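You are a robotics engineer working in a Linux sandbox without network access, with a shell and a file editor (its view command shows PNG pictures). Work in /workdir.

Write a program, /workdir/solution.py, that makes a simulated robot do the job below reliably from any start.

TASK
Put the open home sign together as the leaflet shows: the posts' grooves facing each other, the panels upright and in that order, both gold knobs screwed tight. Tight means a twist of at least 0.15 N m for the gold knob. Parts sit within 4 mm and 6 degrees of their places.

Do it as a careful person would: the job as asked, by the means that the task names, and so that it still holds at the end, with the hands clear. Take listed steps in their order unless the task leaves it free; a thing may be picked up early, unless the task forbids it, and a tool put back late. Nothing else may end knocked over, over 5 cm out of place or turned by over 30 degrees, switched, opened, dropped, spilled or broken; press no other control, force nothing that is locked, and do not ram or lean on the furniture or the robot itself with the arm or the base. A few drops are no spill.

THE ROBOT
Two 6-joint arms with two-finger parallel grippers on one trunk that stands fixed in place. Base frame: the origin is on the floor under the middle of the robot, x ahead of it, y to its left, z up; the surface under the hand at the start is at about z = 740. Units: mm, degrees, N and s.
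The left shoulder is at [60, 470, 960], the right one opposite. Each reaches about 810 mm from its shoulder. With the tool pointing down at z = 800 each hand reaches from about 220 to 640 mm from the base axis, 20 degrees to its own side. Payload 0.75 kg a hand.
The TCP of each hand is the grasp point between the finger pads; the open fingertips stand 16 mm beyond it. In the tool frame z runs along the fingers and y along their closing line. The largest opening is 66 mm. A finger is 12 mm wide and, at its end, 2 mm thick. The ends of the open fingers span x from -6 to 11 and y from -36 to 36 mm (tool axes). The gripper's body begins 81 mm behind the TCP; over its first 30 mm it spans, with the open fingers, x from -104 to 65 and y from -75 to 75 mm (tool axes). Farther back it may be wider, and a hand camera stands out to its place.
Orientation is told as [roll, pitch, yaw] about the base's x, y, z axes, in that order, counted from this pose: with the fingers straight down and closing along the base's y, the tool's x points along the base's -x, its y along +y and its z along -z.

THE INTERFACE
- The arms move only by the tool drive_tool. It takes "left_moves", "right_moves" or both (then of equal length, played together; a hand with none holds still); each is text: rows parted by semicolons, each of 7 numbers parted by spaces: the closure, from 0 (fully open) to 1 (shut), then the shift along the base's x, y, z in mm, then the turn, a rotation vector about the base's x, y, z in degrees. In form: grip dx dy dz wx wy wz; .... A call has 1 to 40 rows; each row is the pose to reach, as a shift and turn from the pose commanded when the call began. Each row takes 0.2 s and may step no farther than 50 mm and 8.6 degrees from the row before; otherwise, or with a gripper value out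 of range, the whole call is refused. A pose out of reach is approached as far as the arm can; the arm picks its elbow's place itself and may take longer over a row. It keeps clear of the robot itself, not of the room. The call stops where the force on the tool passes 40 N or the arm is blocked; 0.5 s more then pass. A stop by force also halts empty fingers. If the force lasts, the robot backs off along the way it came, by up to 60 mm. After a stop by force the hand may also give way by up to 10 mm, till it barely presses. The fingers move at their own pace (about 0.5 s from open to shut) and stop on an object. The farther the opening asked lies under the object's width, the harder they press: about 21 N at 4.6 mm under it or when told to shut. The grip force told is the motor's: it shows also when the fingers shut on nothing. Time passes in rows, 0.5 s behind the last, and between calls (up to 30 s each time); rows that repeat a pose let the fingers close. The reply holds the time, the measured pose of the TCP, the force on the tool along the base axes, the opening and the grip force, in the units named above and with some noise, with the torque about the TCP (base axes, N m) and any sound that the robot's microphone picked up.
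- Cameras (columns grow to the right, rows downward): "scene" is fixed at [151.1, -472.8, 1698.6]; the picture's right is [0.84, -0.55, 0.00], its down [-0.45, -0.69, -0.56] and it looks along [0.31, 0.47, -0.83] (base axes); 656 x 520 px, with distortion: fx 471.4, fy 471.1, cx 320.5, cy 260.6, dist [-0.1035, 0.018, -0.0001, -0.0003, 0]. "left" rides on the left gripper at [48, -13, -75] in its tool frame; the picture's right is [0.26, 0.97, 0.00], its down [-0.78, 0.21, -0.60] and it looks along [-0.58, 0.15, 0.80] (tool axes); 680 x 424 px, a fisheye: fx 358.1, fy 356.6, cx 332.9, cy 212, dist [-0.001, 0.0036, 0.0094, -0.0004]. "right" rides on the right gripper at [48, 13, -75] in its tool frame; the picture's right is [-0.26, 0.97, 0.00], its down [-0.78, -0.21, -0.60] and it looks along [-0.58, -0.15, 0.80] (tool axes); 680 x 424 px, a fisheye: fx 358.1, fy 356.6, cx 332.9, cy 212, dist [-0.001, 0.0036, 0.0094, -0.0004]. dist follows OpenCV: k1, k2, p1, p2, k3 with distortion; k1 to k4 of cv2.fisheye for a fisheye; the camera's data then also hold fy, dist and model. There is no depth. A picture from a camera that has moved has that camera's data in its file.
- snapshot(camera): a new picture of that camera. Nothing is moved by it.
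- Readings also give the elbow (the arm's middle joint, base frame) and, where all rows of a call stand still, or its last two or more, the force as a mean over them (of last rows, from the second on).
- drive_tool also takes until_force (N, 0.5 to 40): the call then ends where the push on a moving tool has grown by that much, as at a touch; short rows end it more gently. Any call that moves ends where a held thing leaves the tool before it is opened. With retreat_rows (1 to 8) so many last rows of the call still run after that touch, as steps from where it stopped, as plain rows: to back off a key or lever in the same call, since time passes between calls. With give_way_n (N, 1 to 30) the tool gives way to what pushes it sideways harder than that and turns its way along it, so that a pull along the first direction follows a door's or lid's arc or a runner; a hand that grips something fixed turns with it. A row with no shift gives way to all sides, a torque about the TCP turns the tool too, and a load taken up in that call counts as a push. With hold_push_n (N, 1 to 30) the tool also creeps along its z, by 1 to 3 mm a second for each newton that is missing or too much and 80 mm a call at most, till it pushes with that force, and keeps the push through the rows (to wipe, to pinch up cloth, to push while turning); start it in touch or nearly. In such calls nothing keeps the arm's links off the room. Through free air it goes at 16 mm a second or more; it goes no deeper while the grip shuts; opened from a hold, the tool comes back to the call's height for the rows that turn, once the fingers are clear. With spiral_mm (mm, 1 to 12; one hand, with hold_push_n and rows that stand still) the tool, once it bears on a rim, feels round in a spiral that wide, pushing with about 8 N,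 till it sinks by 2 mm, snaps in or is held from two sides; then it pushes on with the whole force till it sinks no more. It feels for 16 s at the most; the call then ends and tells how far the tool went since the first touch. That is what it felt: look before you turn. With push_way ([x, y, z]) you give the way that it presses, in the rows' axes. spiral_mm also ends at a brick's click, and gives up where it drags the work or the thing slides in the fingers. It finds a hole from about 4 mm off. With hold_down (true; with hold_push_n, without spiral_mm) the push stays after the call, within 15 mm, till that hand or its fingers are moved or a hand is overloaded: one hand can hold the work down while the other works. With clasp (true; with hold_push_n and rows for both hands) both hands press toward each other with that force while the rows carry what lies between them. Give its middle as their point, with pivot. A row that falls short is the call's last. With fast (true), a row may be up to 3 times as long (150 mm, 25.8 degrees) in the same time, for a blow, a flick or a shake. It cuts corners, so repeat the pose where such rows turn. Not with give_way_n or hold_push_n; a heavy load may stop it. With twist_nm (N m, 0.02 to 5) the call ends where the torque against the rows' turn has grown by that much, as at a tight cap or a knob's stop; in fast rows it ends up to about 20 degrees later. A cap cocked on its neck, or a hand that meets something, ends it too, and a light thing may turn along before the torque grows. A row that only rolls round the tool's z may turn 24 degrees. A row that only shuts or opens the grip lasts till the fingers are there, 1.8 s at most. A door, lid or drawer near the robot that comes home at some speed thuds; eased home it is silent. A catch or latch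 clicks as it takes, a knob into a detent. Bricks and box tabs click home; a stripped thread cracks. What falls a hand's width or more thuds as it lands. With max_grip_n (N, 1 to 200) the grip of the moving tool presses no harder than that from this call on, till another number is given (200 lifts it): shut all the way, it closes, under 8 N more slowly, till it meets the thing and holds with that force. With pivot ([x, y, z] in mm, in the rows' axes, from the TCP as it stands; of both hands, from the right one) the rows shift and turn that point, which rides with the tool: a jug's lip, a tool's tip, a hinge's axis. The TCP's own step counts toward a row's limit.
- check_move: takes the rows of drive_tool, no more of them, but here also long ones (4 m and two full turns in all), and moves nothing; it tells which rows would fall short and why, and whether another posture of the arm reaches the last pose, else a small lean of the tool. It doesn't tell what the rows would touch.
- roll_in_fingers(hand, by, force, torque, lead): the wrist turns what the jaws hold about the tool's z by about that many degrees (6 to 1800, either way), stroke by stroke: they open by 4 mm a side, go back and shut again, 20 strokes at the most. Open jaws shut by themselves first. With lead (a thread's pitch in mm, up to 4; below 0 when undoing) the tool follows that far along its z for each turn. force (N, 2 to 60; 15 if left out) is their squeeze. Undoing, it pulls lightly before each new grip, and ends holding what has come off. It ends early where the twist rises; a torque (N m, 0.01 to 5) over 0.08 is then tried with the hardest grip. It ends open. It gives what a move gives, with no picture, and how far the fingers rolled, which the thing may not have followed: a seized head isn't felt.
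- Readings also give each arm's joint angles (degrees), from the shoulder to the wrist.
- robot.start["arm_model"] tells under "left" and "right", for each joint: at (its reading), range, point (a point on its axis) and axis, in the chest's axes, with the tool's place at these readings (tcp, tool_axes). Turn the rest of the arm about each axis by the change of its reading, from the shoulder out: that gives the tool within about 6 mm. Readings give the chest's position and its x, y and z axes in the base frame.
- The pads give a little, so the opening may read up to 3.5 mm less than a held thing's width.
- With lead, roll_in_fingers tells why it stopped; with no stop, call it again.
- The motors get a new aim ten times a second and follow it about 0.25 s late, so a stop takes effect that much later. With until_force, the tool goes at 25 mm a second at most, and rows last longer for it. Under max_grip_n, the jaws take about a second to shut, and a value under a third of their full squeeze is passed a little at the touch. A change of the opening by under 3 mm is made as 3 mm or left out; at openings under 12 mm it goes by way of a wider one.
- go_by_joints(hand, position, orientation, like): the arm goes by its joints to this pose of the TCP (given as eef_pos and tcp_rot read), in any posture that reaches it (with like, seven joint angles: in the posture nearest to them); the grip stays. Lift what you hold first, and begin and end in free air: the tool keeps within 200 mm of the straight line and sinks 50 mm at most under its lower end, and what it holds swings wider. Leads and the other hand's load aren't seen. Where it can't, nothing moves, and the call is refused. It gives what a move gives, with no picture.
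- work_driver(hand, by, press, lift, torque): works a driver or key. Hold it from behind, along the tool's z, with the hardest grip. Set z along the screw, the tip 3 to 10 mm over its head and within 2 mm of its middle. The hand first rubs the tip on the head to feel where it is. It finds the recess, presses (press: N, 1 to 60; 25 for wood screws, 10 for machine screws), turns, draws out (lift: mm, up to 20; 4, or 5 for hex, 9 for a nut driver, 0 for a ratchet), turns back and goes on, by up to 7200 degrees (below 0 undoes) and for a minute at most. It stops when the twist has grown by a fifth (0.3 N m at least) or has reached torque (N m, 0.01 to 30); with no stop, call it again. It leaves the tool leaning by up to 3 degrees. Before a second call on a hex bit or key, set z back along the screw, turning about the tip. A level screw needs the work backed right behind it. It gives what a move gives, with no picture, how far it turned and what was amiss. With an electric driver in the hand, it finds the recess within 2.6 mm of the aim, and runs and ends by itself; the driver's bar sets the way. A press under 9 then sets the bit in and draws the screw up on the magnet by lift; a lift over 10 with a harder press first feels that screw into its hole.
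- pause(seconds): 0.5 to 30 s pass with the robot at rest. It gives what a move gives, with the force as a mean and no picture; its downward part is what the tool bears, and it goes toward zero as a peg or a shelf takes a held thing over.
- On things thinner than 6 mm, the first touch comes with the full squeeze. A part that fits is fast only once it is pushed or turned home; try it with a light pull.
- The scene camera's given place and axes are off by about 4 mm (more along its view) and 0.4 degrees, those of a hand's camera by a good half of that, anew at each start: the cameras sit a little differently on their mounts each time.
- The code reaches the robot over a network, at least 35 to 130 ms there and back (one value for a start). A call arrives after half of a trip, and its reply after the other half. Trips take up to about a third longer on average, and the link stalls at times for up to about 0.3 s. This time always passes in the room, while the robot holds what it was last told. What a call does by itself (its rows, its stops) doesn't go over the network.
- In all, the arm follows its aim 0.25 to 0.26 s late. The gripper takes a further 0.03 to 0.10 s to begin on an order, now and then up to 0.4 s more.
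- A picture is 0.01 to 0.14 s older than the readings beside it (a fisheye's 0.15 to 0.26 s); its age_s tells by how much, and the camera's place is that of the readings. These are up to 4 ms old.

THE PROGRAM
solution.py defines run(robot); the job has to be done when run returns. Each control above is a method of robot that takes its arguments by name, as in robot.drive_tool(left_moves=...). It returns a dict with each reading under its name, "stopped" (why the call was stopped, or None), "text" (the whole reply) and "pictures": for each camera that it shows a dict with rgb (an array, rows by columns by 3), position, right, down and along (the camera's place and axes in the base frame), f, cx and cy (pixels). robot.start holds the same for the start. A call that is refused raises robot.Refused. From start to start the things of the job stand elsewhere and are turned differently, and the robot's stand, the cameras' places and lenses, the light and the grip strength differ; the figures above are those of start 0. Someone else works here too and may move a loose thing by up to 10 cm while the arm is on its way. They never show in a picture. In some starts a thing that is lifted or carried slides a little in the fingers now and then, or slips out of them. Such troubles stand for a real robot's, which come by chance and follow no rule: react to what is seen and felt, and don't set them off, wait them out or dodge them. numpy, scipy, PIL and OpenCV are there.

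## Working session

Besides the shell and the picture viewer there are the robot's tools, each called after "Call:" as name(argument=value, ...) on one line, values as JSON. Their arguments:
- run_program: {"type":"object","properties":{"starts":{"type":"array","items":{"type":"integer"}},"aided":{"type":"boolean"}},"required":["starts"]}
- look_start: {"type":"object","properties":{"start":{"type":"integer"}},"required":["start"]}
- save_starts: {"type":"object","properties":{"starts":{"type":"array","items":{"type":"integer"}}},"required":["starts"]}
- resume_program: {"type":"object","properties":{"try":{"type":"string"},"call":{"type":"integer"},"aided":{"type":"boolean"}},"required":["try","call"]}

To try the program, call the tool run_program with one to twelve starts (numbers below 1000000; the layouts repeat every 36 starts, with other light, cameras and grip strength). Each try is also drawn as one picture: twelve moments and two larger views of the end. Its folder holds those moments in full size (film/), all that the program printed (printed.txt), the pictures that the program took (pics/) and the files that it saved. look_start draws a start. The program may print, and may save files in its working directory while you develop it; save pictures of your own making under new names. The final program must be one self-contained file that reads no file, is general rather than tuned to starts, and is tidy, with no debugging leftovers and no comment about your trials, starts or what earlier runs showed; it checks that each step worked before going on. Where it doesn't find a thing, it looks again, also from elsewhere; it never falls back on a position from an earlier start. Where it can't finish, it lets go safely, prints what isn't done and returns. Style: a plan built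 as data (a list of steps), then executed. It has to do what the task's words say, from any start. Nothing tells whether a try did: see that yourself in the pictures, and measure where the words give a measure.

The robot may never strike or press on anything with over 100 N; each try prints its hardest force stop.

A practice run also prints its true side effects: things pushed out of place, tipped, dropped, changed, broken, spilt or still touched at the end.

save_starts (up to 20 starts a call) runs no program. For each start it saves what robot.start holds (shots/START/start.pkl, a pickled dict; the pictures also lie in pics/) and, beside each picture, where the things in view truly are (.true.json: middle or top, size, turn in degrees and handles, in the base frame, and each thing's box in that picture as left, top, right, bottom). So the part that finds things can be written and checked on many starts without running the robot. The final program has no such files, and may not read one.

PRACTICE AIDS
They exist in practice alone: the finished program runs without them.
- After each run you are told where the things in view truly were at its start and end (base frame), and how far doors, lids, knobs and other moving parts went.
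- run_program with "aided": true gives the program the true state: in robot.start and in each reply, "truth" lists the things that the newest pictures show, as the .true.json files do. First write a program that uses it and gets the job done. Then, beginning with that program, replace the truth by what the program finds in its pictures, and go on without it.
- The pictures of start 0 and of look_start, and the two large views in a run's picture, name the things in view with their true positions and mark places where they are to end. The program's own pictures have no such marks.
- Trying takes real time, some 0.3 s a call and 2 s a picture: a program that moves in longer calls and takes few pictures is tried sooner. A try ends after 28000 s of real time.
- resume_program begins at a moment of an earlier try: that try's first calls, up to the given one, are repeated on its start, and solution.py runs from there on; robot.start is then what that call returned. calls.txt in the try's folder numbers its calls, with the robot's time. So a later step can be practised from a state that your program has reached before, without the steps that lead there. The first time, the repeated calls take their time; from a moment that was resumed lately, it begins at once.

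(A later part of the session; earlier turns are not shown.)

Call:
run_program(starts=[43,44,45,46,47,48,49,50,51,68,70,71], aided=true)

```text
start 43: the program ran to its end; ended at 2192 s after 950 calls; force stops 0; side effects: none; picture: runs/030_start43/film.png
truly, at the start (base frame, mm): black sign foot middle [407.0, -79.0, 752.0], turned -111.0 degrees; white grooved post middle [326.0, 126.0, 833.0], turned -74.0 degrees; white grooved post middle [403.0, 148.0, 833.0], turned -74.0 degrees; white times panel middle [325.0, -374.0, 764.0], turned -76.0 degrees; blue sale panel middle [442.0, -346.0, 782.0], turned -76.0 degrees; red open home panel middle [383.0, -360.0, 766.0], turned -76.0 degrees; white top rail middle [382.0, 337.0, 746.0], turned 147.0 degrees; gold knob middle [557.0, 149.0, 754.0], turned 129.0 degrees; gold knob middle [579.0, -62.0, 754.0], turned -104.0 degrees; post block middle [364.0, 137.0, 754.0], turned -74.0 degrees; panel stand middle [383.0, -360.0, 749.0], turned -76.0 degrees; sign leaflet middle [754.0, 31.0, 873.0], turned -91.0 degrees
truly, at the end (base frame, mm): black sign foot middle [336.0, -84.0, 752.0], turned -85.0 degrees; white grooved post middle [345.0, -184.0, 833.0], turned 93.0 degrees; white grooved post middle [327.0, 16.0, 833.0], turned -87.0 degrees; white times panel middle [336.0, -84.0, 780.0], turned -85.0 degrees; blue sale panel middle [336.0, -84.0, 830.0], turned -85.0 degrees; white top rail middle [336.0, -85.0, 907.0], turned -85.0 degrees; gold knob middle [327.0, 16.0, 927.0], turned 26.0 degrees; gold knob middle [345.0, -184.0, 927.0], turned -101.0 degrees
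ALL DONE | caught 0 moved 1 calls 950 tows 1 trouble 4 bug 0

start 44: the program ran to its end; ended at 2238 s after 996 calls; force stops 0; side effects: none; picture: runs/030_start44/film.png
truly, at the start (base frame, mm): black sign foot middle [511.0, 111.0, 752.0], turned 129.0 degrees; white grooved post middle [488.0, 322.0, 833.0], turned -89.0 degrees; white grooved post middle [568.0, 323.0, 833.0], turned -89.0 degrees; white times panel middle [473.0, -202.0, 764.0], turned -115.0 degrees; blue sale panel middle [582.0, -252.0, 782.0], turned -115.0 degrees; red open home panel middle [528.0, -227.0, 766.0], turned -115.0 degrees; white top rail middle [410.0, 442.0, 746.0], turned -11.0 degrees; gold knob middle [300.0, 64.0, 754.0], turned 84.0 degrees; gold knob middle [353.0, 147.0, 754.0], turned 165.0 degrees; post block middle [528.0, 323.0, 754.0], turned -89.0 degrees; panel stand middle [528.0, -227.0, 749.0], turned -115.0 degrees
truly, at the end (base frame, mm): black sign foot middle [354.0, 61.0, 752.0], turned 96.0 degrees; white grooved post middle [364.0, -38.0, 834.0], turned 94.0 degrees; white grooved post middle [343.0, 161.0, 834.0], turned -86.0 degrees; white times panel middle [354.0, 62.0, 780.0], turned -84.0 degrees; blue sale panel middle [354.0, 62.0, 830.0], turned -84.0 degrees; red open home panel middle [353.0, 62.0, 882.0], turned -84.0 degrees; white top rail middle [354.0, 62.0, 907.0], turned 96.0 degrees; gold knob middle [364.0, -38.0, 927.0], turned 171.0 degrees; gold knob middle [343.0, 161.0, 927.0], turned -116.0 degrees
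ALL DONE | caught 0 moved 0 calls 996 tows 2 trouble 4 bug 0

start 45: the program ran to its end; ended at 2230 s after 1002 calls; force stops 0; side effects: none; picture: runs/030_start45/film.png
truly, at the start (base frame, mm): black sign foot middle [489.0, 55.0, 752.0], turned -65.0 degrees; white grooved post middle [502.0, 261.0, 833.0], turned -78.0 degrees; white grooved post middle [580.0, 278.0, 833.0], turned -78.0 degrees; white times panel middle [408.0, -269.0, 764.0], turned -57.0 degrees; blue sale panel middle [509.0, -204.0, 782.0], turned -57.0 degrees; red open home panel middle [459.0, -237.0, 766.0], turned -57.0 degrees; white top rail middle [404.0, 406.0, 746.0], turned 152.0 degrees; gold knob middle [355.0, 106.0, 754.0], turned -165.0 degrees; gold knob middle [315.0, 238.0, 754.0], turned 77.0 degrees; post block middle [541.0, 270.0, 754.0], turned -78.0 degrees; panel stand middle [459.0, -237.0, 749.0], turned -57.0 degrees
truly, at the end (base frame, mm): black sign foot middle [335.0, 31.0, 752.0], turned -88.0 degrees; white grooved post middle [339.0, -69.0, 833.0], turned 90.0 degrees; white grooved post middle [331.0, 132.0, 833.0], turned -88.0 degrees; white times panel middle [336.0, 31.0, 780.0], turned -88.0 degrees; blue sale panel middle [335.0, 31.0, 830.0], turned -88.0 degrees; red open home panel middle [335.0, 31.0, 882.0], turned -88.0 degrees; white top rail middle [335.0, 31.0, 907.0], turned -88.0 degrees; gold knob middle [339.0, -69.0, 927.0], turned 40.0 degrees; gold knob middle [331.0, 132.0, 927.0], turned 109.0 degrees
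ALL DONE | caught 0 moved 1 calls 1002 tows 2 trouble 4 bug 0

start 46: the program ran to its end; ended at 2390 s after 1044 calls; force stops 0; side effects: none; picture: runs/030_start46/film.png
truly, at the start (base frame, mm): black sign foot middle [486.0, -17.0, 752.0], turned 2.0 degrees; white grooved post middle [489.0, 211.0, 833.0], turned -123.0 degrees; white grooved post middle [556.0, 168.0, 833.0], turned -123.0 degrees; white times panel middle [361.0, -313.0, 764.0], turned -94.0 degrees; blue sale panel middle [480.0, -323.0, 782.0], turned -94.0 degrees; red open home panel middle [421.0, -318.0, 766.0], turned -94.0 degrees; white top rail middle [397.0, 463.0, 746.0], turned -62.0 degrees; gold knob middle [346.0, -134.0, 754.0], turned 67.0 degrees; gold knob middle [346.0, 114.0, 754.0], turned 30.0 degrees; post block middle [522.0, 189.0, 754.0], turned -123.0 degrees; panel stand middle [421.0, -318.0, 749.0], turned -94.0 degrees
truly, at the end (base frame, mm): black sign foot middle [332.0, 54.0, 752.0], turned -79.0 degrees; white grooved post middle [352.0, -44.0, 833.0], turned 99.0 degrees; white grooved post middle [312.0, 152.0, 833.0], turned -81.0 degrees; white times panel middle [332.0, 53.0, 780.0], turned 102.0 degrees; blue sale panel middle [332.0, 54.0, 830.0], turned 102.0 degrees; red open home panel middle [332.0, 54.0, 882.0], turned 102.0 degrees; white top rail middle [333.0, 54.0, 907.0], turned 102.0 degrees; gold knob middle [352.0, -44.0, 927.0], turned -14.0 degrees; gold knob middle [312.0, 152.0, 927.0], turned 104.0 degrees
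ALL DONE | caught 0 moved 2 calls 1044 tows 3 trouble 4 bug 0

start 47: the program ran to its end; ended at 2288 s after 1039 calls; force stops 0; side effects: none; picture: runs/030_start47/film.png
truly, at the start (base frame, mm): black sign foot middle [427.0, 39.0, 752.0], turned -160.0 degrees; white grooved post middle [383.0, 233.0, 833.0], turned -89.0 degrees; white grooved post middle [463.0, 235.0, 833.0], turned -89.0 degrees; white times panel middle [405.0, -264.0, 764.0], turned -108.0 degrees; blue sale panel middle [519.0, -300.0, 782.0], turned -108.0 degrees; red open home panel middle [462.0, -282.0, 766.0], turned -108.0 degrees; white top rail middle [507.0, 447.0, 746.0], turned -177.0 degrees; gold knob middle [290.0, 210.0, 754.0], turned -179.0 degrees; gold knob middle [560.0, 217.0, 754.0], turned -126.0 degrees; post block middle [423.0, 234.0, 754.0], turned -89.0 degrees; panel stand middle [462.0, -282.0, 749.0], turned -108.0 degrees
truly, at the end (base frame, mm): black sign foot middle [388.0, -20.0, 752.0], turned -117.0 degrees; white grooved post middle [432.0, 69.0, 834.0], turned -118.0 degrees; white grooved post middle [342.0, -109.0, 834.0], turned 61.0 degrees; white times panel middle [387.0, -20.0, 780.0], turned 63.0 degrees; blue sale panel middle [387.0, -19.0, 830.0], turned 63.0 degrees; red open home panel middle [387.0, -20.0, 882.0], turned 63.0 degrees; white top rail middle [386.0, -20.0, 907.0], turned -117.0 degrees; gold knob middle [341.0, -108.0, 927.0], turned -132.0 degrees; gold knob middle [431.0, 69.0, 928.0], turned 115.0 degrees
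ALL DONE | caught 1 moved 0 calls 1039 tows 2 trouble 5 bug 0

start 48: the program ran to its end; ended at 526 s after 224 calls; force stops 0; side effects: none; picture: runs/030_start48/film.png
truly, at the start (base frame, mm): black sign foot middle [428.0, -85.0, 752.0], turned 177.0 degrees; white grooved post middle [335.0, 61.0, 833.0], turned -65.0 degrees; white grooved post middle [408.0, 95.0, 833.0], turned -65.0 degrees; white times panel middle [399.0, -430.0, 764.0], turned -77.0 degrees; blue sale panel middle [516.0, -403.0, 782.0], turned -77.0 degrees; red open home panel middle [458.0, -417.0, 766.0], turned -77.0 degrees; white top rail middle [444.0, 293.0, 746.0], turned -9.0 degrees; gold knob middle [509.0, -201.0, 754.0], turned -19.0 degrees; gold knob middle [605.0, -212.0, 754.0], turned 58.0 degrees; post block middle [372.0, 78.0, 754.0], turned -65.0 degrees; panel stand middle [458.0, -417.0, 749.0], turned -77.0 degrees
truly, at the end (base frame, mm): black sign foot middle [362.0, -73.0, 752.0], turned 174.0 degrees; white grooved post middle [430.0, -183.0, 827.0], turned 174.0 degrees; white grooved post middle [473.0, 71.0, 833.0], turned -56.0 degrees; white times panel middle [399.0, -430.0, 764.0], turned -77.0 degrees; blue sale panel middle [516.0, -403.0, 782.0], turned -77.0 degrees; red open home panel middle [458.0, -417.0, 766.0], turned -77.0 degrees; white top rail middle [444.0, 293.0, 746.0], turned -9.0 degrees; gold knob middle [509.0, -201.0, 754.0], turned -19.0 degrees; gold knob middle [340.0, -212.0, 754.0], turned 44.0 degrees
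GAVE UP at 4 | caught 0 moved 0 calls 224 tows 1 trouble 5 bug 0

start 49: the program ran to its end; ended at 1386 s after 629 calls; force stops 0; side effects: none; picture: runs/030_start49/film.png
truly, at the start (base frame, mm): black sign foot middle [403.0, -69.0, 752.0], turned -74.0 degrees; white grooved post middle [490.0, 164.0, 833.0], turned -77.0 degrees; white grooved post middle [568.0, 182.0, 833.0], turned -77.0 degrees; white times panel middle [312.0, -358.0, 764.0], turned -87.0 degrees; blue sale panel middle [431.0, -352.0, 782.0], turned -87.0 degrees; red open home panel middle [372.0, -355.0, 766.0], turned -87.0 degrees; white top rail middle [409.0, 338.0, 746.0], turned -30.0 degrees; gold knob middle [342.0, 165.0, 754.0], turned -180.0 degrees; gold knob middle [575.0, -145.0, 754.0], turned -13.0 degrees; panel stand middle [372.0, -355.0, 749.0], turned -87.0 degrees; post block middle [529.0, 173.0, 754.0], turned -77.0 degrees; sign leaflet middle [756.0, -154.0, 873.0], turned -102.0 degrees
truly, at the end (base frame, mm): black sign foot middle [403.0, -69.0, 752.0], turned -74.0 degrees; white grooved post middle [377.0, 28.0, 833.0], turned -74.0 degrees; white grooved post middle [431.0, -165.0, 833.0], turned 106.0 degrees; blue sale panel middle [404.0, -69.0, 830.0], turned -74.0 degrees; red open home panel middle [404.0, -68.0, 882.0], turned -74.0 degrees; white top rail middle [441.0, 263.0, 760.0], turned -19.0 degrees; gold knob middle [342.0, 165.0, 754.0], turned -180.0 degrees; gold knob middle [554.0, -243.0, 754.0], turned -31.0 degrees
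GAVE UP at 10 | caught 0 moved 0 calls 629 tows 0 trouble 7 bug 0

start 50: the program ran to its end; ended at 1670 s after 809 calls; force stops 5, the hardest at 40 N; side effects: none; picture: runs/030_start50/film.png
truly, at the start (base frame, mm): black sign foot middle [428.0, 37.0, 752.0], turned -176.0 degrees; white grooved post middle [444.0, 257.0, 833.0], turned -85.0 degrees; white grooved post middle [523.0, 264.0, 833.0], turned -85.0 degrees; white times panel middle [473.0, -259.0, 764.0], turned -105.0 degrees; blue sale panel middle [588.0, -291.0, 782.0], turned -105.0 degrees; red open home panel middle [531.0, -275.0, 766.0], turned -105.0 degrees; white top rail middle [490.0, 374.0, 746.0], turned -162.0 degrees; gold knob middle [503.0, -66.0, 754.0], turned 161.0 degrees; gold knob middle [403.0, 140.0, 754.0], turned -100.0 degrees; post block middle [484.0, 260.0, 754.0], turned -85.0 degrees; panel stand middle [531.0, -275.0, 749.0], turned -105.0 degrees
truly, at the end (base frame, mm): black sign foot middle [340.0, -26.0, 752.0], turned -94.0 degrees; white grooved post middle [333.0, -125.0, 833.0], turned 86.0 degrees; white grooved post middle [347.0, 75.0, 834.0], turned -94.0 degrees; white times panel middle [340.0, -25.0, 780.0], turned -94.0 degrees; blue sale panel middle [340.0, -25.0, 830.0], turned -94.0 degrees; white top rail middle [341.0, -25.0, 907.0], turned -94.0 degrees; gold knob middle [345.0, -242.0, 754.0], turned 81.0 degrees
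GAVE UP at 11 | caught 0 moved 0 calls 809 tows 4 trouble 8 bug 0

start 51: the program ran to its end; ended at 1992 s after 854 calls; force stops 0; side effects: none; picture: runs/030_start51/film.png
truly, at the start (base frame, mm): black sign foot middle [364.0, -29.0, 752.0], turned -63.0 degrees; white grooved post middle [346.0, 242.0, 833.0], turned -75.0 degrees; white grooved post middle [423.0, 263.0, 833.0], turned -75.0 degrees; white times panel middle [316.0, -322.0, 764.0], turned -102.0 degrees; blue sale panel middle [434.0, -347.0, 782.0], turned -102.0 degrees; red open home panel middle [375.0, -334.0, 766.0], turned -102.0 degrees; white top rail middle [433.0, 428.0, 746.0], turned -14.0 degrees; gold knob middle [476.0, 166.0, 754.0], turned 12.0 degrees; gold knob middle [501.0, 78.0, 754.0], turned -98.0 degrees; post block middle [384.0, 252.0, 754.0], turned -75.0 degrees; panel stand middle [375.0, -334.0, 749.0], turned -102.0 degrees
truly, at the end (base frame, mm): black sign foot middle [364.0, -29.0, 752.0], turned -63.0 degrees; white grooved post middle [320.0, 60.0, 833.0], turned -64.0 degrees; white grooved post middle [409.0, -119.0, 833.0], turned 114.0 degrees; white times panel middle [364.0, -29.0, 780.0], turned -63.0 degrees; blue sale panel middle [364.0, -29.0, 830.0], turned -63.0 degrees; red open home panel middle [365.0, -29.0, 882.0], turned -63.0 degrees; white top rail middle [365.0, -30.0, 907.0], turned -63.0 degrees; gold knob middle [320.0, 60.0, 927.0], turned 109.0 degrees; gold knob middle [409.0, -119.0, 927.0], turned 133.0 degrees
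ALL DONE | caught 0 moved 0 calls 854 tows 0 trouble 4 bug 0

start 68: the program ran to its end; ended at 2351 s after 1084 calls; force stops 0; side effects: none; picture: runs/030_start68/film.png
truly, at the start (base frame, mm): black sign foot middle [447.0, -85.0, 752.0], turned 85.0 degrees; white grooved post middle [327.0, 134.0, 833.0], turned -78.0 degrees; white grooved post middle [405.0, 151.0, 833.0], turned -78.0 degrees; white times panel middle [420.0, -341.0, 764.0], turned -98.0 degrees; blue sale panel middle [539.0, -357.0, 782.0], turned -98.0 degrees; red open home panel middle [480.0, -349.0, 766.0], turned -98.0 degrees; white top rail middle [436.0, 311.0, 746.0], turned 13.0 degrees; gold knob middle [336.0, -156.0, 754.0], turned 111.0 degrees; gold knob middle [548.0, -82.0, 754.0], turned 159.0 degrees; post block middle [366.0, 143.0, 754.0], turned -78.0 degrees; panel stand middle [480.0, -349.0, 749.0], turned -98.0 degrees
truly, at the end (base frame, mm): black sign foot middle [363.0, -76.0, 752.0], turned 115.0 degrees; white grooved post middle [406.0, -167.0, 834.0], turned 113.0 degrees; white grooved post middle [321.0, 14.0, 833.0], turned -67.0 degrees; white times panel middle [364.0, -77.0, 780.0], turned -65.0 degrees; blue sale panel middle [364.0, -77.0, 830.0], turned -65.0 degrees; red open home panel middle [364.0, -77.0, 882.0], turned -65.0 degrees; white top rail middle [364.0, -77.0, 907.0], turned 115.0 degrees; gold knob middle [321.0, 14.0, 927.0], turned 105.0 degrees; gold knob middle [405.0, -167.0, 927.0], turned -52.0 degrees
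ALL DONE | caught 4 moved 1 calls 1084 tows 1 trouble 4 bug 0

start 70: the program ran to its end; ended at 2296 s after 993 calls; force stops 0; side effects: none; picture: runs/030_start70/film.png
truly, at the start (base frame, mm): black sign foot middle [458.0, -104.0, 752.0], turned -113.0 degrees; white grooved post middle [345.0, 137.0, 833.0], turned -80.0 degrees; white grooved post middle [424.0, 151.0, 833.0], turned -80.0 degrees; white times panel middle [399.0, -415.0, 764.0], turned -79.0 degrees; blue sale panel middle [517.0, -392.0, 782.0], turned -79.0 degrees; red open home panel middle [458.0, -404.0, 766.0], turned -79.0 degrees; white top rail middle [397.0, 316.0, 746.0], turned -31.0 degrees; gold knob middle [635.0, 62.0, 754.0], turned 179.0 degrees; gold knob middle [594.0, -104.0, 754.0], turned 12.0 degrees; post block middle [384.0, 144.0, 754.0], turned -80.0 degrees; panel stand middle [458.0, -404.0, 749.0], turned -79.0 degrees; sign leaflet middle [776.0, -147.0, 873.0], turned -94.0 degrees
truly, at the end (base frame, mm): black sign foot middle [312.0, -97.0, 752.0], turned -101.0 degrees; white grooved post middle [293.0, -196.0, 833.0], turned 78.0 degrees; white grooved post middle [331.0, 1.0, 833.0], turned -103.0 degrees; white times panel middle [312.0, -97.0, 780.0], turned -101.0 degrees; blue sale panel middle [312.0, -98.0, 830.0], turned -101.0 degrees; red open home panel middle [312.0, -98.0, 882.0], turned -101.0 degrees; white top rail middle [312.0, -97.0, 907.0], turned 79.0 degrees; gold knob middle [331.0, 1.0, 927.0], turned 114.0 degrees; gold knob middle [293.0, -196.0, 927.0], turned 172.0 degrees
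ALL DONE | caught 0 moved 0 calls 993 tows 2 trouble 4 bug 0

start 71: the program ran to its end; ended at 2323 s after 1009 calls; force stops 0; side effects: none; picture: runs/030_start71/film.png
truly, at the start (base frame, mm): black sign foot middle [392.0, 117.0, 752.0], turned -80.0 degrees; white grooved post middle [441.0, 320.0, 833.0], turned -88.0 degrees; white grooved post middle [521.0, 323.0, 833.0], turned -88.0 degrees; white times panel middle [284.0, -203.0, 764.0], turned -98.0 degrees; blue sale panel middle [403.0, -220.0, 782.0], turned -98.0 degrees; red open home panel middle [343.0, -211.0, 766.0], turned -98.0 degrees; white top rail middle [382.0, 455.0, 746.0], turned 13.0 degrees; gold knob middle [519.0, 111.0, 754.0], turned 100.0 degrees; gold knob middle [570.0, 209.0, 754.0], turned 171.0 degrees; post block middle [481.0, 322.0, 754.0], turned -88.0 degrees; panel stand middle [343.0, -211.0, 749.0], turned -98.0 degrees; sign leaflet middle [728.0, 171.0, 873.0], turned -96.0 degrees
truly, at the end (base frame, mm): black sign foot middle [330.0, 56.0, 752.0], turned -100.0 degrees; white grooved post middle [347.0, 154.0, 833.0], turned -102.0 degrees; white grooved post middle [313.0, -43.0, 833.0], turned 78.0 degrees; white times panel middle [330.0, 55.0, 780.0], turned 80.0 degrees; blue sale panel middle [330.0, 56.0, 830.0], turned 80.0 degrees; red open home panel middle [330.0, 56.0, 882.0], turned 80.0 degrees; white top rail middle [330.0, 56.0, 907.0], turned 80.0 degrees; gold knob middle [313.0, -43.0, 927.0], turned -53.0 degrees; gold knob middle [347.0, 154.0, 927.0], turned -109.0 degrees
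ALL DONE | caught 0 moved 0 calls 1009 tows 1 trouble 5 bug 0
```

```bash
cd /workdir; ls; ls src dev; ls runs | tail -30; wc -l src/*.py
```

```text
dev
pics
runs
shots
solution.py
src
src_023
src_027
src_028
src_030
start0
view
dev:
build.py
calls.py
col.py
common.py
crop.py
e10.py
e11.py
e12.py
e13.py
e14.py
e15.py
e16.py
e17.py
e18.py
e19.py
e20.py
ed.py
exp2.py
explib.py
fit7.pkl
fits.pkl
geo.py
groove.pkl
hand.py
harness.py
kin.py
lib.py
lifts.py
moves.py
n.sh
replay.py
sh.py
show.py
survey.py
survey2.py
t1.py
t10.py
t11.py
t12.py
t13.py
t14.py
t15.py
t16.py
t17.py
t18.py
t19.py
t2.py
t20.py
t21.py
t22.py
t23.py
t24.py
t3.py
t30.py
t31.py
t32.py
t33.py
t34.py
t35.py
t36.py
t37.py
t38.py
t4.py
t5.py
t6.py
t7.py
t8.py
t9.py
tools.py
top.py
tr.py
tw.py
x_drop.py
x_mishaps.py
x_wedge.py
zoom.py

src:
a_base.py
b_shapes.py
c_kin.py
d_belief.py
e_vision.py
f_arm.py
g_cell.py
h_find.py
i_plan.py
j_skills.py
z_main.py
028_start25
028_start26
028_start3
028_start4
028_start5
028_start6
029_start104
029_start107
029_start115
029_start116
029_start117
029_start118
029_start119
029_start120
029_start121
029_start122
029_start123
029_start124
030_start43
030_start44
030_start45
030_start46
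030_start47
030_start48
030_start49
030_start50
030_start51
030_start68
030_start70
030_start71
   110 src/a_base.py
   158 src/b_shapes.py
    74 src/c_kin.py
   150 src/d_belief.py
   298 src/e_vision.py
   194 src/f_arm.py
   289 src/g_cell.py
   210 src/h_find.py
   447 src/i_plan.py
   776 src/j_skills.py
    65 src/z_main.py
  2771 total
```

```bash
cd /workdir; cat dev/build.py; cat dev/x_mishaps.py; cat dev/n.sh; cat dev/harness.py
```

```text
import sys,glob,pickle,zlib,base64,argparse
p=argparse.ArgumentParser(); p.add_argument('--resume',nargs=2); p.add_argument('--last',type=int); p.add_argument('--extra'); p.add_argument('--final',action='store_true'); a=p.parse_args()
s=''.join(open(f).read().rstrip('\n')+'\n\n\n' for f in sorted(glob.glob('/workdir/src/[a-z]_*.py'))).rstrip('\n')+'\n'
if not a.final:
    r=None
    if a.resume:
        st=pickle.load(open(f'/workdir/runs/{a.resume[0]}/log.pkl','rb'))[1]; k=int(a.resume[1])
        r=(st[k][0],k,base64.b64encode(zlib.compress(st[k][1])).decode()); print('resume at call',r[0])
    s+=open('/workdir/dev/tools.py').read()+open('/workdir/dev/harness.py').read()+f'RESUME={r!r}\nLAST={a.last}\n'
    if a.extra: s+=open(a.extra).read()
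open('/workdir/solution.py','w').write(s)
_size_up=size_up; _set_on_stud=set_on_stud; FAKED=set()
def size_up(cell,arm,berth):
    _size_up(cell,arm,berth); kind=berth.thing.kind
    if berth.holder is cell['foot'] and kind not in FAKED:
        if kind=='post': FAKED.add(kind); cell.site=shifted(cell.site,(30,0,0)); note('FAKE moved foot')
        if kind==['white panel','blue panel','red panel'][int(abs(cell.robot.start['left_eef_pos'][0]))%3] or kind=='rail': FAKED.add(kind); raise Trouble('FAKE')
def set_on_stud(cell,arm,place):
    if 'drop' not in FAKED:
        FAKED.add('drop'); lift(arm,25); note('FAKE drop',arm.held.place); arm.grip(50); arm.grip(0); raise Trouble('FAKE drop')
    return _set_on_stud(cell,arm,place)
#!/bin/bash
# n.sh run from to [exclude]
sed 's/Match(points=\([0-9]*\), share=\([0-9.]\{1,4\}\)[0-9]*)/\1:\2/g; s/  */ /g' /workdir/runs/$1/notes.txt | awk -F'[][]' -v a=$2 -v b=$3 '$2+0>=a && $2+0<=b && /^\[/' | grep -v -E "${4:-drag|found|astray}" | cut -c1-170
import pickle, traceback, base64, zlib, time
np.set_printoptions(precision=1,suppress=True,linewidth=200)
class Rec:
    def __init__(s,r,start): s.r=r; s.start=start; s.log=[]; s.Refused=r.Refused; s.truth=r.start.get('truth'); s.t=0
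    def __getattr__(s,n):
        def f(**kw):
            o=getattr(s.r,n)(**kw); s.truth=o.get('truth') or s.truth; s.t=o.get('time_s',s.t)
            s.log.append((n,kw,{k:({c:{a:b for a,b in p.items() if a!='rgb'} for c,p in v.items()} if k=='pictures' else v) for k,v in o.items()})); return o
        return f
def note(*a):
    if a[0]=='TROUBLE' and not isinstance(a[1],Trouble): print('BUG',traceback.format_exc()[-900:])
    print('[%d]'%(len(REC.log)+BASE),*[('%.2f'%x if isinstance(x,float) else str(x).replace('\n','')) for x in a],flush=True)
def freeze(cell):
    r=cell.robot; cell.robot=None; memo={}
    for c in [cell.scene]+[a.camera for a in cell.arms.values()]: c.lens={k:v for k,v in c.lens.items() if k!='rgb'}
    ids={id(n):k for k,n in enumerate(cell.belief.nodes)}
    ref=lambda v:('node',ids[id(v)]) if id(v) in ids else tuple(map(ref,v)) if isinstance(v,tuple) else v
    st=dict(cov=cell.belief.cov,table=cell.table.points if cell.table else None,
        nodes=[{k:ref(v) for k,v in vars(n).items() if k not in('belief','cell','solids','hull','link')} for n in cell.belief.nodes],
        extra={k:v for k,v in vars(cell).items() if isinstance(v,(int,float,str,bool,np.ndarray))},
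        start={k:({c:{a:(b if a!='rgb' else b.shape) for a,b in p.items()} for c,p in v.items()} if k=='pictures' else v) for k,v in r.start.items()})
    cell.robot=r; return pickle.dumps(st)
def thaw(data,robot):
    st=pickle.loads(data)
    for p in st['start']['pictures'].values(): p['rgb']=np.zeros(p['rgb'],np.uint8)
    rec=Rec(robot,st['start']); cell=Cell(rec); cell.belief.cov=st['cov']; vars(cell).update(st['extra'])
    if st['table'] is not None: cell.table=Solid(st['table'],TABLE,False)
    for n,d in zip(cell.belief.nodes,st['nodes']):
        de=lambda v:v if not isinstance(v,tuple) else cell.belief.nodes[v[1]] if isinstance(v[0],str) else tuple(map(de,v))
        for k,v in d.items(): setattr(n,k,de(v))
    return cell
_fit=Cell.fit; FITS=[]
def fit(self,picture,things):
    r=_fit(self,picture,things)
    if len(things)>4 or not r[0]:
        n=len(REC.log)+BASE; FITS.append((n,picture.camera.name,str(r)))
        th=[a.held for a in self.arms.values() if a.held]
        if th and REC.truth: note(picture.camera.name,held_error(self,th[0],REC.truth),th[0] in r[0])
        if r[1]: note('astray',picture.camera.name,r[1],'seen',len(r[0]))
        cv2.imwrite('o%03d_%s.jpg'%(n,picture.camera.name),overlay(picture,2)[...,::-1],[1,88])
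    return r
Cell.fit=fit
def run(robot):
    global REC,BASE
    BASE=0; first=0
    if RESUME: BASE,first,data=RESUME; cell=thaw(zlib.decompress(base64.b64decode(data)),robot)
    else: cell=Cell(Rec(robot,robot.start))
    REC=cell.robot; states={}; end='ALL DONE'; import io,contextlib; out=io.StringIO()
    with contextlib.redirect_stdout(out):
      try:
        for k,step in list(enumerate(PLAN))[first:LAST]:
            states[k]=(len(REC.log)+BASE,freeze(cell)); t0=time.process_time()
            note('STEP',k,step.words)
            if not perform(cell,step): end='GAVE UP at %d'%k; give_up(cell); break
            if REC.truth and k==0: note(versus(cell,REC.truth))
            note('cpu %.0f t %.0f'%(time.process_time()-t0,REC.t))
        else: states[k+1]=(len(REC.log)+BASE,freeze(cell))
      except Exception as e: print(traceback.format_exc()[-1200:]); end='FAIL step %d call %d: %r'%(k,len(REC.log)+BASE,e)
    states['end']=(len(REC.log)+BASE,freeze(cell))
    pickle.dump((BASE,states,REC.log,FITS),open('log.pkl','wb')); t=out.getvalue(); open('notes.txt','w').write(t)
    print(end[:200],'| caught',t.count('CAUGHT'),'moved',t.count('MOVED'),'calls',len(REC.log),'tows',t.count('towed'),'trouble',t.count('TROUBLE'),'bug',t.count('BUG'))
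```

```bash
cd /workdir; sed -n 1,400p src/j_skills.py
```

```text
# ---------------------------------------------------------------- getting to know the table

def calibrate(cell, arm, views):
    """Looks at the table from several sides, which tells the errors of the arm and of its camera."""
    unknowns = np.eye(len(cell.belief.cov))
    wanted = np.vstack([unknowns[arm.offsets.part] * 200, unknowns[arm.camera.part][:3]])
    near = [thing for thing in cell.outlined() if thing.parent is None]
    near.sort(key=lambda thing: (thing.kind == "knob", size(thing.place - arm.link.shoulder)))
    good = 0
    for attempt in range(views * 2):
        focus = near[attempt % min(3, len(near))].place
        good += bool(cell.take_view(arm, focus, wanted, 40.0 if good else 70.0))
        if good == views:
            return
    raise Trouble(f"the camera of the {arm} doesn't find the table's things")


def overview(cell):
    """Looks at the table with the scene camera; the arms fold so that they hide least of what it hasn't seen yet."""
    for _ in range(4):
        for arm in cell.arms.values():
            poses = [cell.folded(arm, *posture) for posture in itertools.product(range(-30, 91, 15), (150, 260, 380), (90, 190))]
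            poses = [pose for pose in poses if abs(pose[1, 3]) < 670 and arm.reaches(pose, 15)]
            costs = [np.average(hidden(cell.scene, arm.bodies(arm.joints(pose))), weights=cell.unseen) + pose[0, 3] / 30000
                     for pose in poses]
            cell.park(arm, poses[np.argmin(costs)])
        cell.look(cell.scene)
        if not cell.missing() and cell.leaflet_score > CLEAR_MATCH:
            return


def look_at(cell, focus, thing=None):
    arm = min(cell.arms.values(), key=lambda arm: size(arm.link.shoulder - focus))
    cell.park(arm.other)
    wanted = thing.slopes(arm, thing.hull.points) if thing else np.eye(len(cell.belief.cov))[arm.offsets.part]
    return cell.take_view(arm, focus, wanted, 50.0)


def search(cell):
    """Looks with the hands' cameras at what only the scene camera has shown, and for the rest where none has looked."""
    for _ in range(20):
        unchecked = [thing for thing in cell.outlined() if thing.parent is None and not thing.checked]
        if unchecked:
            if not any(unchecked[0] in look_at(cell, unchecked[0].place, unchecked[0]) for _ in range(3)):
                cell.forget(unchecked[0])
        elif cell.missing():
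            free = (at_places(floor_space(cell, []), SPOTS[..., :2]) > 12) & (on_table(cell, SPOTS) > 0)
            focus = SPOTS.reshape(-1, 3)[ndimage.gaussian_filter(cell.unseen * free, 1.5).argmax()]
            cell.unseen[np.linalg.norm(SPOTS - focus, axis=2) < 70] *= 0.1
            look_at(cell, focus)
    if cell.missing():
        raise Trouble(f"not to be found: {cell.missing()}")


def survey(cell):
    overview(cell)
    if not cell.outlined():
        raise Trouble("the scene camera shows none of the parts")
    for arm in cell.arms.values():
        cell.park(arm.other)
        calibrate(cell, arm, 5)
    search(cell)


def find_grooves(cell):
    """Looks at each post's faces till it is clear which has the groove. The post's x then points that way."""
    for post in loose(cell, "post"):
        for arm, _ in itertools.product(cell.arms.values(), range(4)):
            if len(post.faces) > 1:
                cell.park(arm.other)
                cell.take_view(arm, carry(post.pose, UP * 100), post.slopes(arm, post.hull.points),
                               bearing=yaw_of(post.pose) + post.faces[0] + np.pi)
                post.faces = post.faces[1:] + post.faces[:1]
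        note("groove", post, post.faces)
        post.put(post.parent, post.value @ frame(axes=about_z(min(post.faces))), spread((0.4, 0.4, 0.3), 0.5))
        post.faces = [0.0]


# ---------------------------------------------------------------- taking a part

def unsettle(thing):
    """Allows for a thing on the table, and what carries it, having moved a little."""
    (thing.parent or thing).nudge(3, 1.5)
    if thing.parent:
        thing.loosen(spread((1.5 if thing.kind in PANELS else 0.3, 0.3, 0.2), 0.5))


def backed(tool, by):
    return tool @ frame((0, 0, -by))


def stand_off(arm, tool, by):
    """The tool's pose so far back from this one, or as far back as the arm reaches."""
    poses = np.array([eased(arm, backed(tool, back), np.eye(4)) for back in np.linspace(by, 25, 4)])
    return poses[arm.reaches(poses, arm.SLACK).argmax()]


def lift(arm, height, pace=6.0):
    """Raises the tool that far, or as far as it can go."""
    heights = np.linspace(height, 0, 12)
    reached = arm.reaches(np.array([raised(arm.pose, height) for height in heights]), arm.SLACK)
    if reached.any():
        arm.slide(raised(arm.pose, heights[reached.argmax()]), pace)


def apart(first, second):
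    """A measure in mm for how much two poses differ."""
    return size(gap(first, second) * (1, 1, 1, 100, 100, 100))


def come_close(cell, arm, thing, grasp):
    """Brings the hand before the thing and makes sure of the thing's pose. False if it has been moved."""
    before = thing.pose
    cell.park(arm.other)
    cell.go(arm, stand_off(arm, before @ grasp, 70))
    cell.open_wide(arm)
    unsettle(thing)
    seen = cell.look(arm.camera)
    pad = carry(grasp, [PAD, PAD + (30, 0, 0)])
    for _ in range(3):
        wanted = thing.slopes(arm, pad)
        if thing in seen and cell.doubt(wanted) < 0.9:
            break
        seen = cell.take_view(arm, carry(thing.pose, pad[0]), wanted)
    if thing not in seen:
        if thing.parent is None and thing.kind in HANDLING:
            cell.lose(thing)
        raise Trouble(f"the {thing} is not to be seen")
    return apart(before, thing.pose) < 15


def reach_for(cell, arm, thing, grasp, opening):
    """Brings the fingers, opened that far, to 25 mm before their pose on the thing."""
    if size((inverse(thing.pose @ grasp) @ arm.pose)[:2, 3]) > 20 or apart(arm.pose, thing.pose @ grasp) > 100:
        cell.go(arm, stand_off(arm, thing.pose @ grasp, 45))
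    arm.grip(opening)
    arm.slide(stand_off(arm, thing.pose @ grasp, 25))


def still_there(cell, arm, thing):
    before = thing.pose
    thing.nudge(1, 0.5)
    cell.look(arm.camera)
    note("last look", thing, thing.checked, apart(before, thing.pose))
    return thing.checked and apart(before, thing.pose) < 10


def grips(arm, kind):
    return abs(arm.opening - HANDLING[kind].width + 1.5) < 3.0


def take(cell, arm, thing, grasp):
    """Grips the thing and lifts it clear of what holds it. False if it has been moved meanwhile."""
    if not come_close(cell, arm, thing, grasp):
        return False
    holder, opening, lean = thing.parent, HANDLING[thing.kind].opening, np.eye(4)
    if holder is cell["stand"]:
        lean = inverse(thing.pose) @ eased(arm, thing.pose, raised(grasp, 20))
    reach_for(cell, arm, thing, lean @ grasp, opening)
    if holder is None and not still_there(cell, arm, thing):
        lift(arm, 45)
        return False
    tool = thing.pose @ lean @ grasp
    arm.slide(backed(tool, 3), 8.0)
    arm.aim(backed(tool, 3), tolerance=0.7)
    arm.slide(tool, 4.0)
    arm.grip(0)
    note("gripped", thing, arm.opening, arm.miss(tool, [PAD]), "lean", lean_of(lean) / DEG)
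    if not grips(arm, thing.kind):
        arm.grip(opening)
        arm.slide(backed(arm.pose, 45))
        if holder is None:
            cell.lose(thing)
        raise Trouble(f"the fingers didn't close on the {thing}")
    arm.held, thing.home, thing.seated = thing, (holder, thing.value), False
    thing.value = thing.value @ lean
    thing.hang_on(arm)
    thing.loosen(spread((0.5, 1.5, 0.5), (1.5, 1.0, 2.0)), grasp)
    thing.expect(arm, grasp, spread((np.inf, 0.3, np.inf), (0.6, np.inf, 0.6)))
    lift(arm, max(clear_height(thing.kind, holder) - thing.place[2], 10))
    thing.jolt(0.4)
    if holder:
        holder.nudge(1.5, 0.7)
    cell.look(arm.camera)
    return True


# ---------------------------------------------------------------- putting a part in its place

def tool_for(thing, pose):
    """The tool's pose that puts the held thing at this one."""
    return pose @ inverse(thing.value)


def standing_posts(cell):
    posts = [thing for thing in cell.family(cell["foot"]) if thing.kind == "post"]
    return sorted(posts, key=lambda post: post.value[0, 3])


Stage = namedtuple("Stage", "height shift tilt checked aimed", defaults=(0.0, 0.0, 0.0, False, False))


class Berth:
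    """Where a held part is to go: a pose in a holder, or on the table if there is no holder."""

    def __init__(self, cell, thing, holder, place):
        self.thing, self.holder, self.place = thing, holder, place
        self.on_posts = holder is cell["foot"] and thing.kind != "post"
        self.in_grooves = self.on_posts and thing.kind in PANELS
        self.points = np.zeros((1, 3))
        if thing.kind not in ("post", "knob"):
            self.points = np.array([(-SOCKET_X, 0, 0), (SOCKET_X, 0, 0)])
        self.guides = [holder] * len(self.points)
        if self.on_posts:
            self.guides = [standing_posts(cell)[int(x > 0)] for x in carry(place, self.points)[:, 0]]

    def pose(self, stage=Stage()):
        """The part's pose at a stage of its way in. It follows the tops of the posts that guide the part.

        A shift counts from the post that it leads away from.
        """
        place, shift = self.place, stage.shift
        if self.on_posts:
            tops = np.array([carry(post.value, UP * POST_HEIGHT) for post in self.guides])
            yaw = np.arctan2(*(tops[-1] - tops[0])[1::-1]) if len(tops) > 1 else yaw_of(place)
            place = flat(*tops.mean(0)[:2], place[2, 3], yaw)
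            shift -= np.sign(shift) * (size(tops[-1] - tops[0]) / 2 - SOCKET_X)
        place = place @ frame((shift, 0, stage.height), about_y(stage.tilt))
        return place if self.holder is None else self.holder.pose @ place

    def tool(self, stage=Stage()):
        thing, pose = self.thing, self.pose(stage)
        if self.on_posts and thing.kind == "knob":
            pose = eased(thing.parent, pose, inverse(thing.value))
        return tool_for(thing, pose)

    def ways_in(self):
        """Lists of stages: clear above the berth, just before it, and then into it.

        A panel has half a millimetre of play between the grooves. So one corner goes in first, with room
        to spare, and leans its post outward, which makes room for the other corner.
        """
        kind = self.thing.kind
        hover, mouth = (height(kind, self.holder) - self.pose()[2, 3] for height in (clear_height, mouth_height))
        if not self.in_grooves:
            end = 5.0 * (kind == "knob")
            return [[Stage(hover), Stage(mouth + 3), Stage(max(mouth - 16, end), checked=True), Stage(end)]]
        end = min(shortfall(kind, inverse(self.thing.value)), mouth - 20)
        return [[Stage(hover), Stage(mouth + 11, -1.8 * lead, tilt), Stage(mouth, -1.8 * lead, tilt, checked=True),
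                 Stage(mouth - 2.5, 1.9 * lead, tilt, aimed=True), Stage(mouth - 13.5, 1.9 * lead, tilt, checked=True),
                 Stage(mouth - 20), Stage(end)] for lead, tilt in ((1, 4 * DEG), (-1, -4 * DEG))]

    def offsets(self, stage=Stage()):
        return carry(self.thing.pose, self.points) - carry(self.pose(stage), self.points)

    def slopes(self):
        return np.array([self.thing.slopes(guide, [point]) for guide, point in zip(self.guides, self.points)])

    def view(self, cell, arm, slopes):
        return cell.take_view(arm, carry(self.thing.pose, self.points.mean(0)), np.vstack(slopes))


def size_up(cell, arm, berth):
    """Has the other hand look till it is sure how the held part lies to its berth."""
    thing, good = arm.held, 0
    thing.jolt(0.25)
    unsettle(berth.holder)
    for post in berth.guides * berth.on_posts:
        post.loosen(spread(0.1, 0.3))
    for attempt in range(8):
        seen = berth.view(cell, arm.other, berth.slopes()[:, :2])
        good += thing in seen and bool({berth.holder, *berth.guides} & set(seen))
        doubt = cell.doubt(np.vstack(berth.slopes()[:, :2]))
        note("view", thing, thing in seen, doubt)
        if good >= 2 and doubt < 0.3 + 0.07 * attempt:
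            return
        if thing not in seen and attempt % 2:
            thing.jolt()
    raise Trouble(f"can't see how the {thing} lies to its place")


def lower(arm, tool):
    """Lowers the tool bit by bit to this pose. False if it gets stuck on the way."""
    start = arm.pose
    step = gap(start, raised(tool, -0.7))
    count = int(abs(step[2]) / (4.5 if abs(step[2]) < 25 else 18)) + 1
    for k in range(1, count + 1):
        goal = moved(start, step * k / count)
        arm.slide(goal, 4.0, free=False)
        if arm.place[2] > goal[2, 3] + 4.2:
            note("stuck", step[2] * k / count, gap(goal, arm.pose) / spread(1, 1))
            return False
    return True


def has_sunk(cell, arm, berth, stage):
    """Whether the other hand sees the held part down at this stage, rather than caught and turned."""
    arm.held.jolt(0.3)
    seen = cell.look(arm.other.camera)
    for _ in range(3):
        if arm.held in seen:
            note("sunk", berth.offsets(stage))
            return berth.offsets(stage)[:, 2].max() < 3.6
        arm.held.jolt()
        seen = berth.view(cell, arm.other, berth.slopes()[:, 2:])
    return False


def way_in(arm, berth, attempt):
    """The way in that stretches the arm least; further attempts take turns."""
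    ways = [(np.array([berth.tool(stage) for stage in way]), way) for way in berth.ways_in()]
    ways = [(arm.link.span(tools).max(), way) for tools, way in ways if arm.reaches(tools, arm.SLACK).all()]
    if not ways:
        raise Trouble(f"the place of the {berth.thing} is out of reach")
    return sorted(ways)[attempt // 2 % len(ways)][1]


def feel_in(cell, arm, berth, stages, asides):
    """Tries the way in, aiming aside by each of these in turn and against the arm's drift. True once the part is in."""
    first, points, drifts = stages[0], carry(arm.held.value, berth.points), [np.zeros(3)]
    for aside in asides:
        aside = aside - np.mean(drifts, 0)
        arm.aim(shifted(berth.tool(first), aside), points, 0.6)
        note("aimed", berth.offsets(first), aside)
        for stage in stages[1:]:
            if not lower(arm, shifted(berth.tool(stage), aside * (stage is stages[1]))):
                drifts.append(np.clip(berth.offsets(stage).mean(0) - aside, -2, 2) * (1, 1, 0))
                break
            if stage.aimed:
                arm.aim(berth.tool(stage), carry(arm.held.value, berth.points), 0.7)
                note("shifted", berth.offsets(stage))
            if stage.checked and not has_sunk(cell, arm, berth, stage):
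                return False
        else:
            return True
        lift(arm, -berth.offsets(first)[:, 2].min())
    return False


def insert(cell, arm, berth):
    """Guides the held part into its berth, trying anew where it catches."""
    thing = arm.held
    for attempt in range(6):
        way = way_in(arm, berth, attempt)
        if apart(arm.pose, berth.tool(way[0])) > 12:
            cell.go(arm, berth.tool(way[0]))
        arm.reserved = [arm.joints(berth.tool(stage)) for stage in (way[2], way[-1])]
        size_up(cell, arm, berth)
        if berth.holder is cell["foot"] and off_site(cell):
            raise Trouble("the foot has been moved")
        hover, *stages = way_in(arm, berth, attempt)
        if apart(arm.pose, berth.tool(hover)) > 20:
            continue
        radii = np.array([0, 0, 1, 1, 1, 1, 1]) * (1.1 + 0.6 * (attempt % 2)) if thing.kind == "post" else [0.7 * (attempt > 1)]
        asides = [about_z(2.4 * (attempt + k))[0] * radius for k, radius in enumerate(radii)]
        arm.aim(berth.tool(stages[0]._replace(height=hover.height - 2)), carry(thing.value, berth.points), 1.5)
        if feel_in(cell, arm, berth, stages, asides):
            return
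        note("CAUGHT", thing)
        lift(arm, hover.height - berth.offsets()[:, 2].min())
        thing.jolt(0.5)
    raise Trouble(f"the {thing} doesn't go into its place")


def let_go(cell, arm, berth):
    """Opens the fingers and draws them off the part, which is then taken to rest in its berth."""
    thing = berth.thing
    arm.relax()
    arm.grip(HANDLING[thing.kind].opening)
    arm.held, arm.reserved = None, []
    if berth.holder:
        thing.put(berth.holder, berth.place, SEATED)
    else:
        thing.lay(berth.place, 3, 2)
    if berth.in_grooves:
        lift(arm, clear_height(thing.kind, berth.holder) + 18 - arm.place[2], 12.0)
    else:
        arm.slide(backed(arm.pose, 55 if thing.kind == "post" else 36), 10.0)
    cell.open_wide(arm)


def splay(cell, posts):
    """By how much the tops of the two posts may stand farther apart than their sockets, and the slopes of that."""
    tops = [carry(post.pose, UP * POST_HEIGHT) for post in posts]
    slopes = unit(tops[:1] - tops[1]) @ np.subtract(*(post.slopes(cell["foot"], [UP * POST_HEIGHT]) for post in posts))
    return size(tops[0] - tops[1]) - 2 * SOCKET_X + 1.5 * cell.doubt(slopes), slopes


def confirm(cell, berth, watchers):
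    """Checks by looking that the part has come to rest in its berth. A panel beside its groove splays the posts."""
    thing, posts = berth.thing, berth.guides * berth.in_grooves
    corners = thing.hull.points if thing.kind != "knob" else berth.points
    places = {thing: berth.place, **{post: seat("post", np.sign(post.value[0, 3])) for post in posts}}
    for arm in watchers * 2:
        thing.jolt(0.6)
        for post in posts:
            post.loosen(spread(0.2, (0, 1.5, 0)))
        seen = berth.view(cell, arm, [*berth.slopes(), splay(cell, posts)[1]] if posts else berth.slopes())
        off = np.abs(carry(thing.value, corners) - carry(berth.place, corners)).mean(0).max()
        sits = thing in seen and off < 2.5 and not (posts and splay(cell, posts)[0] > 5.5)
```

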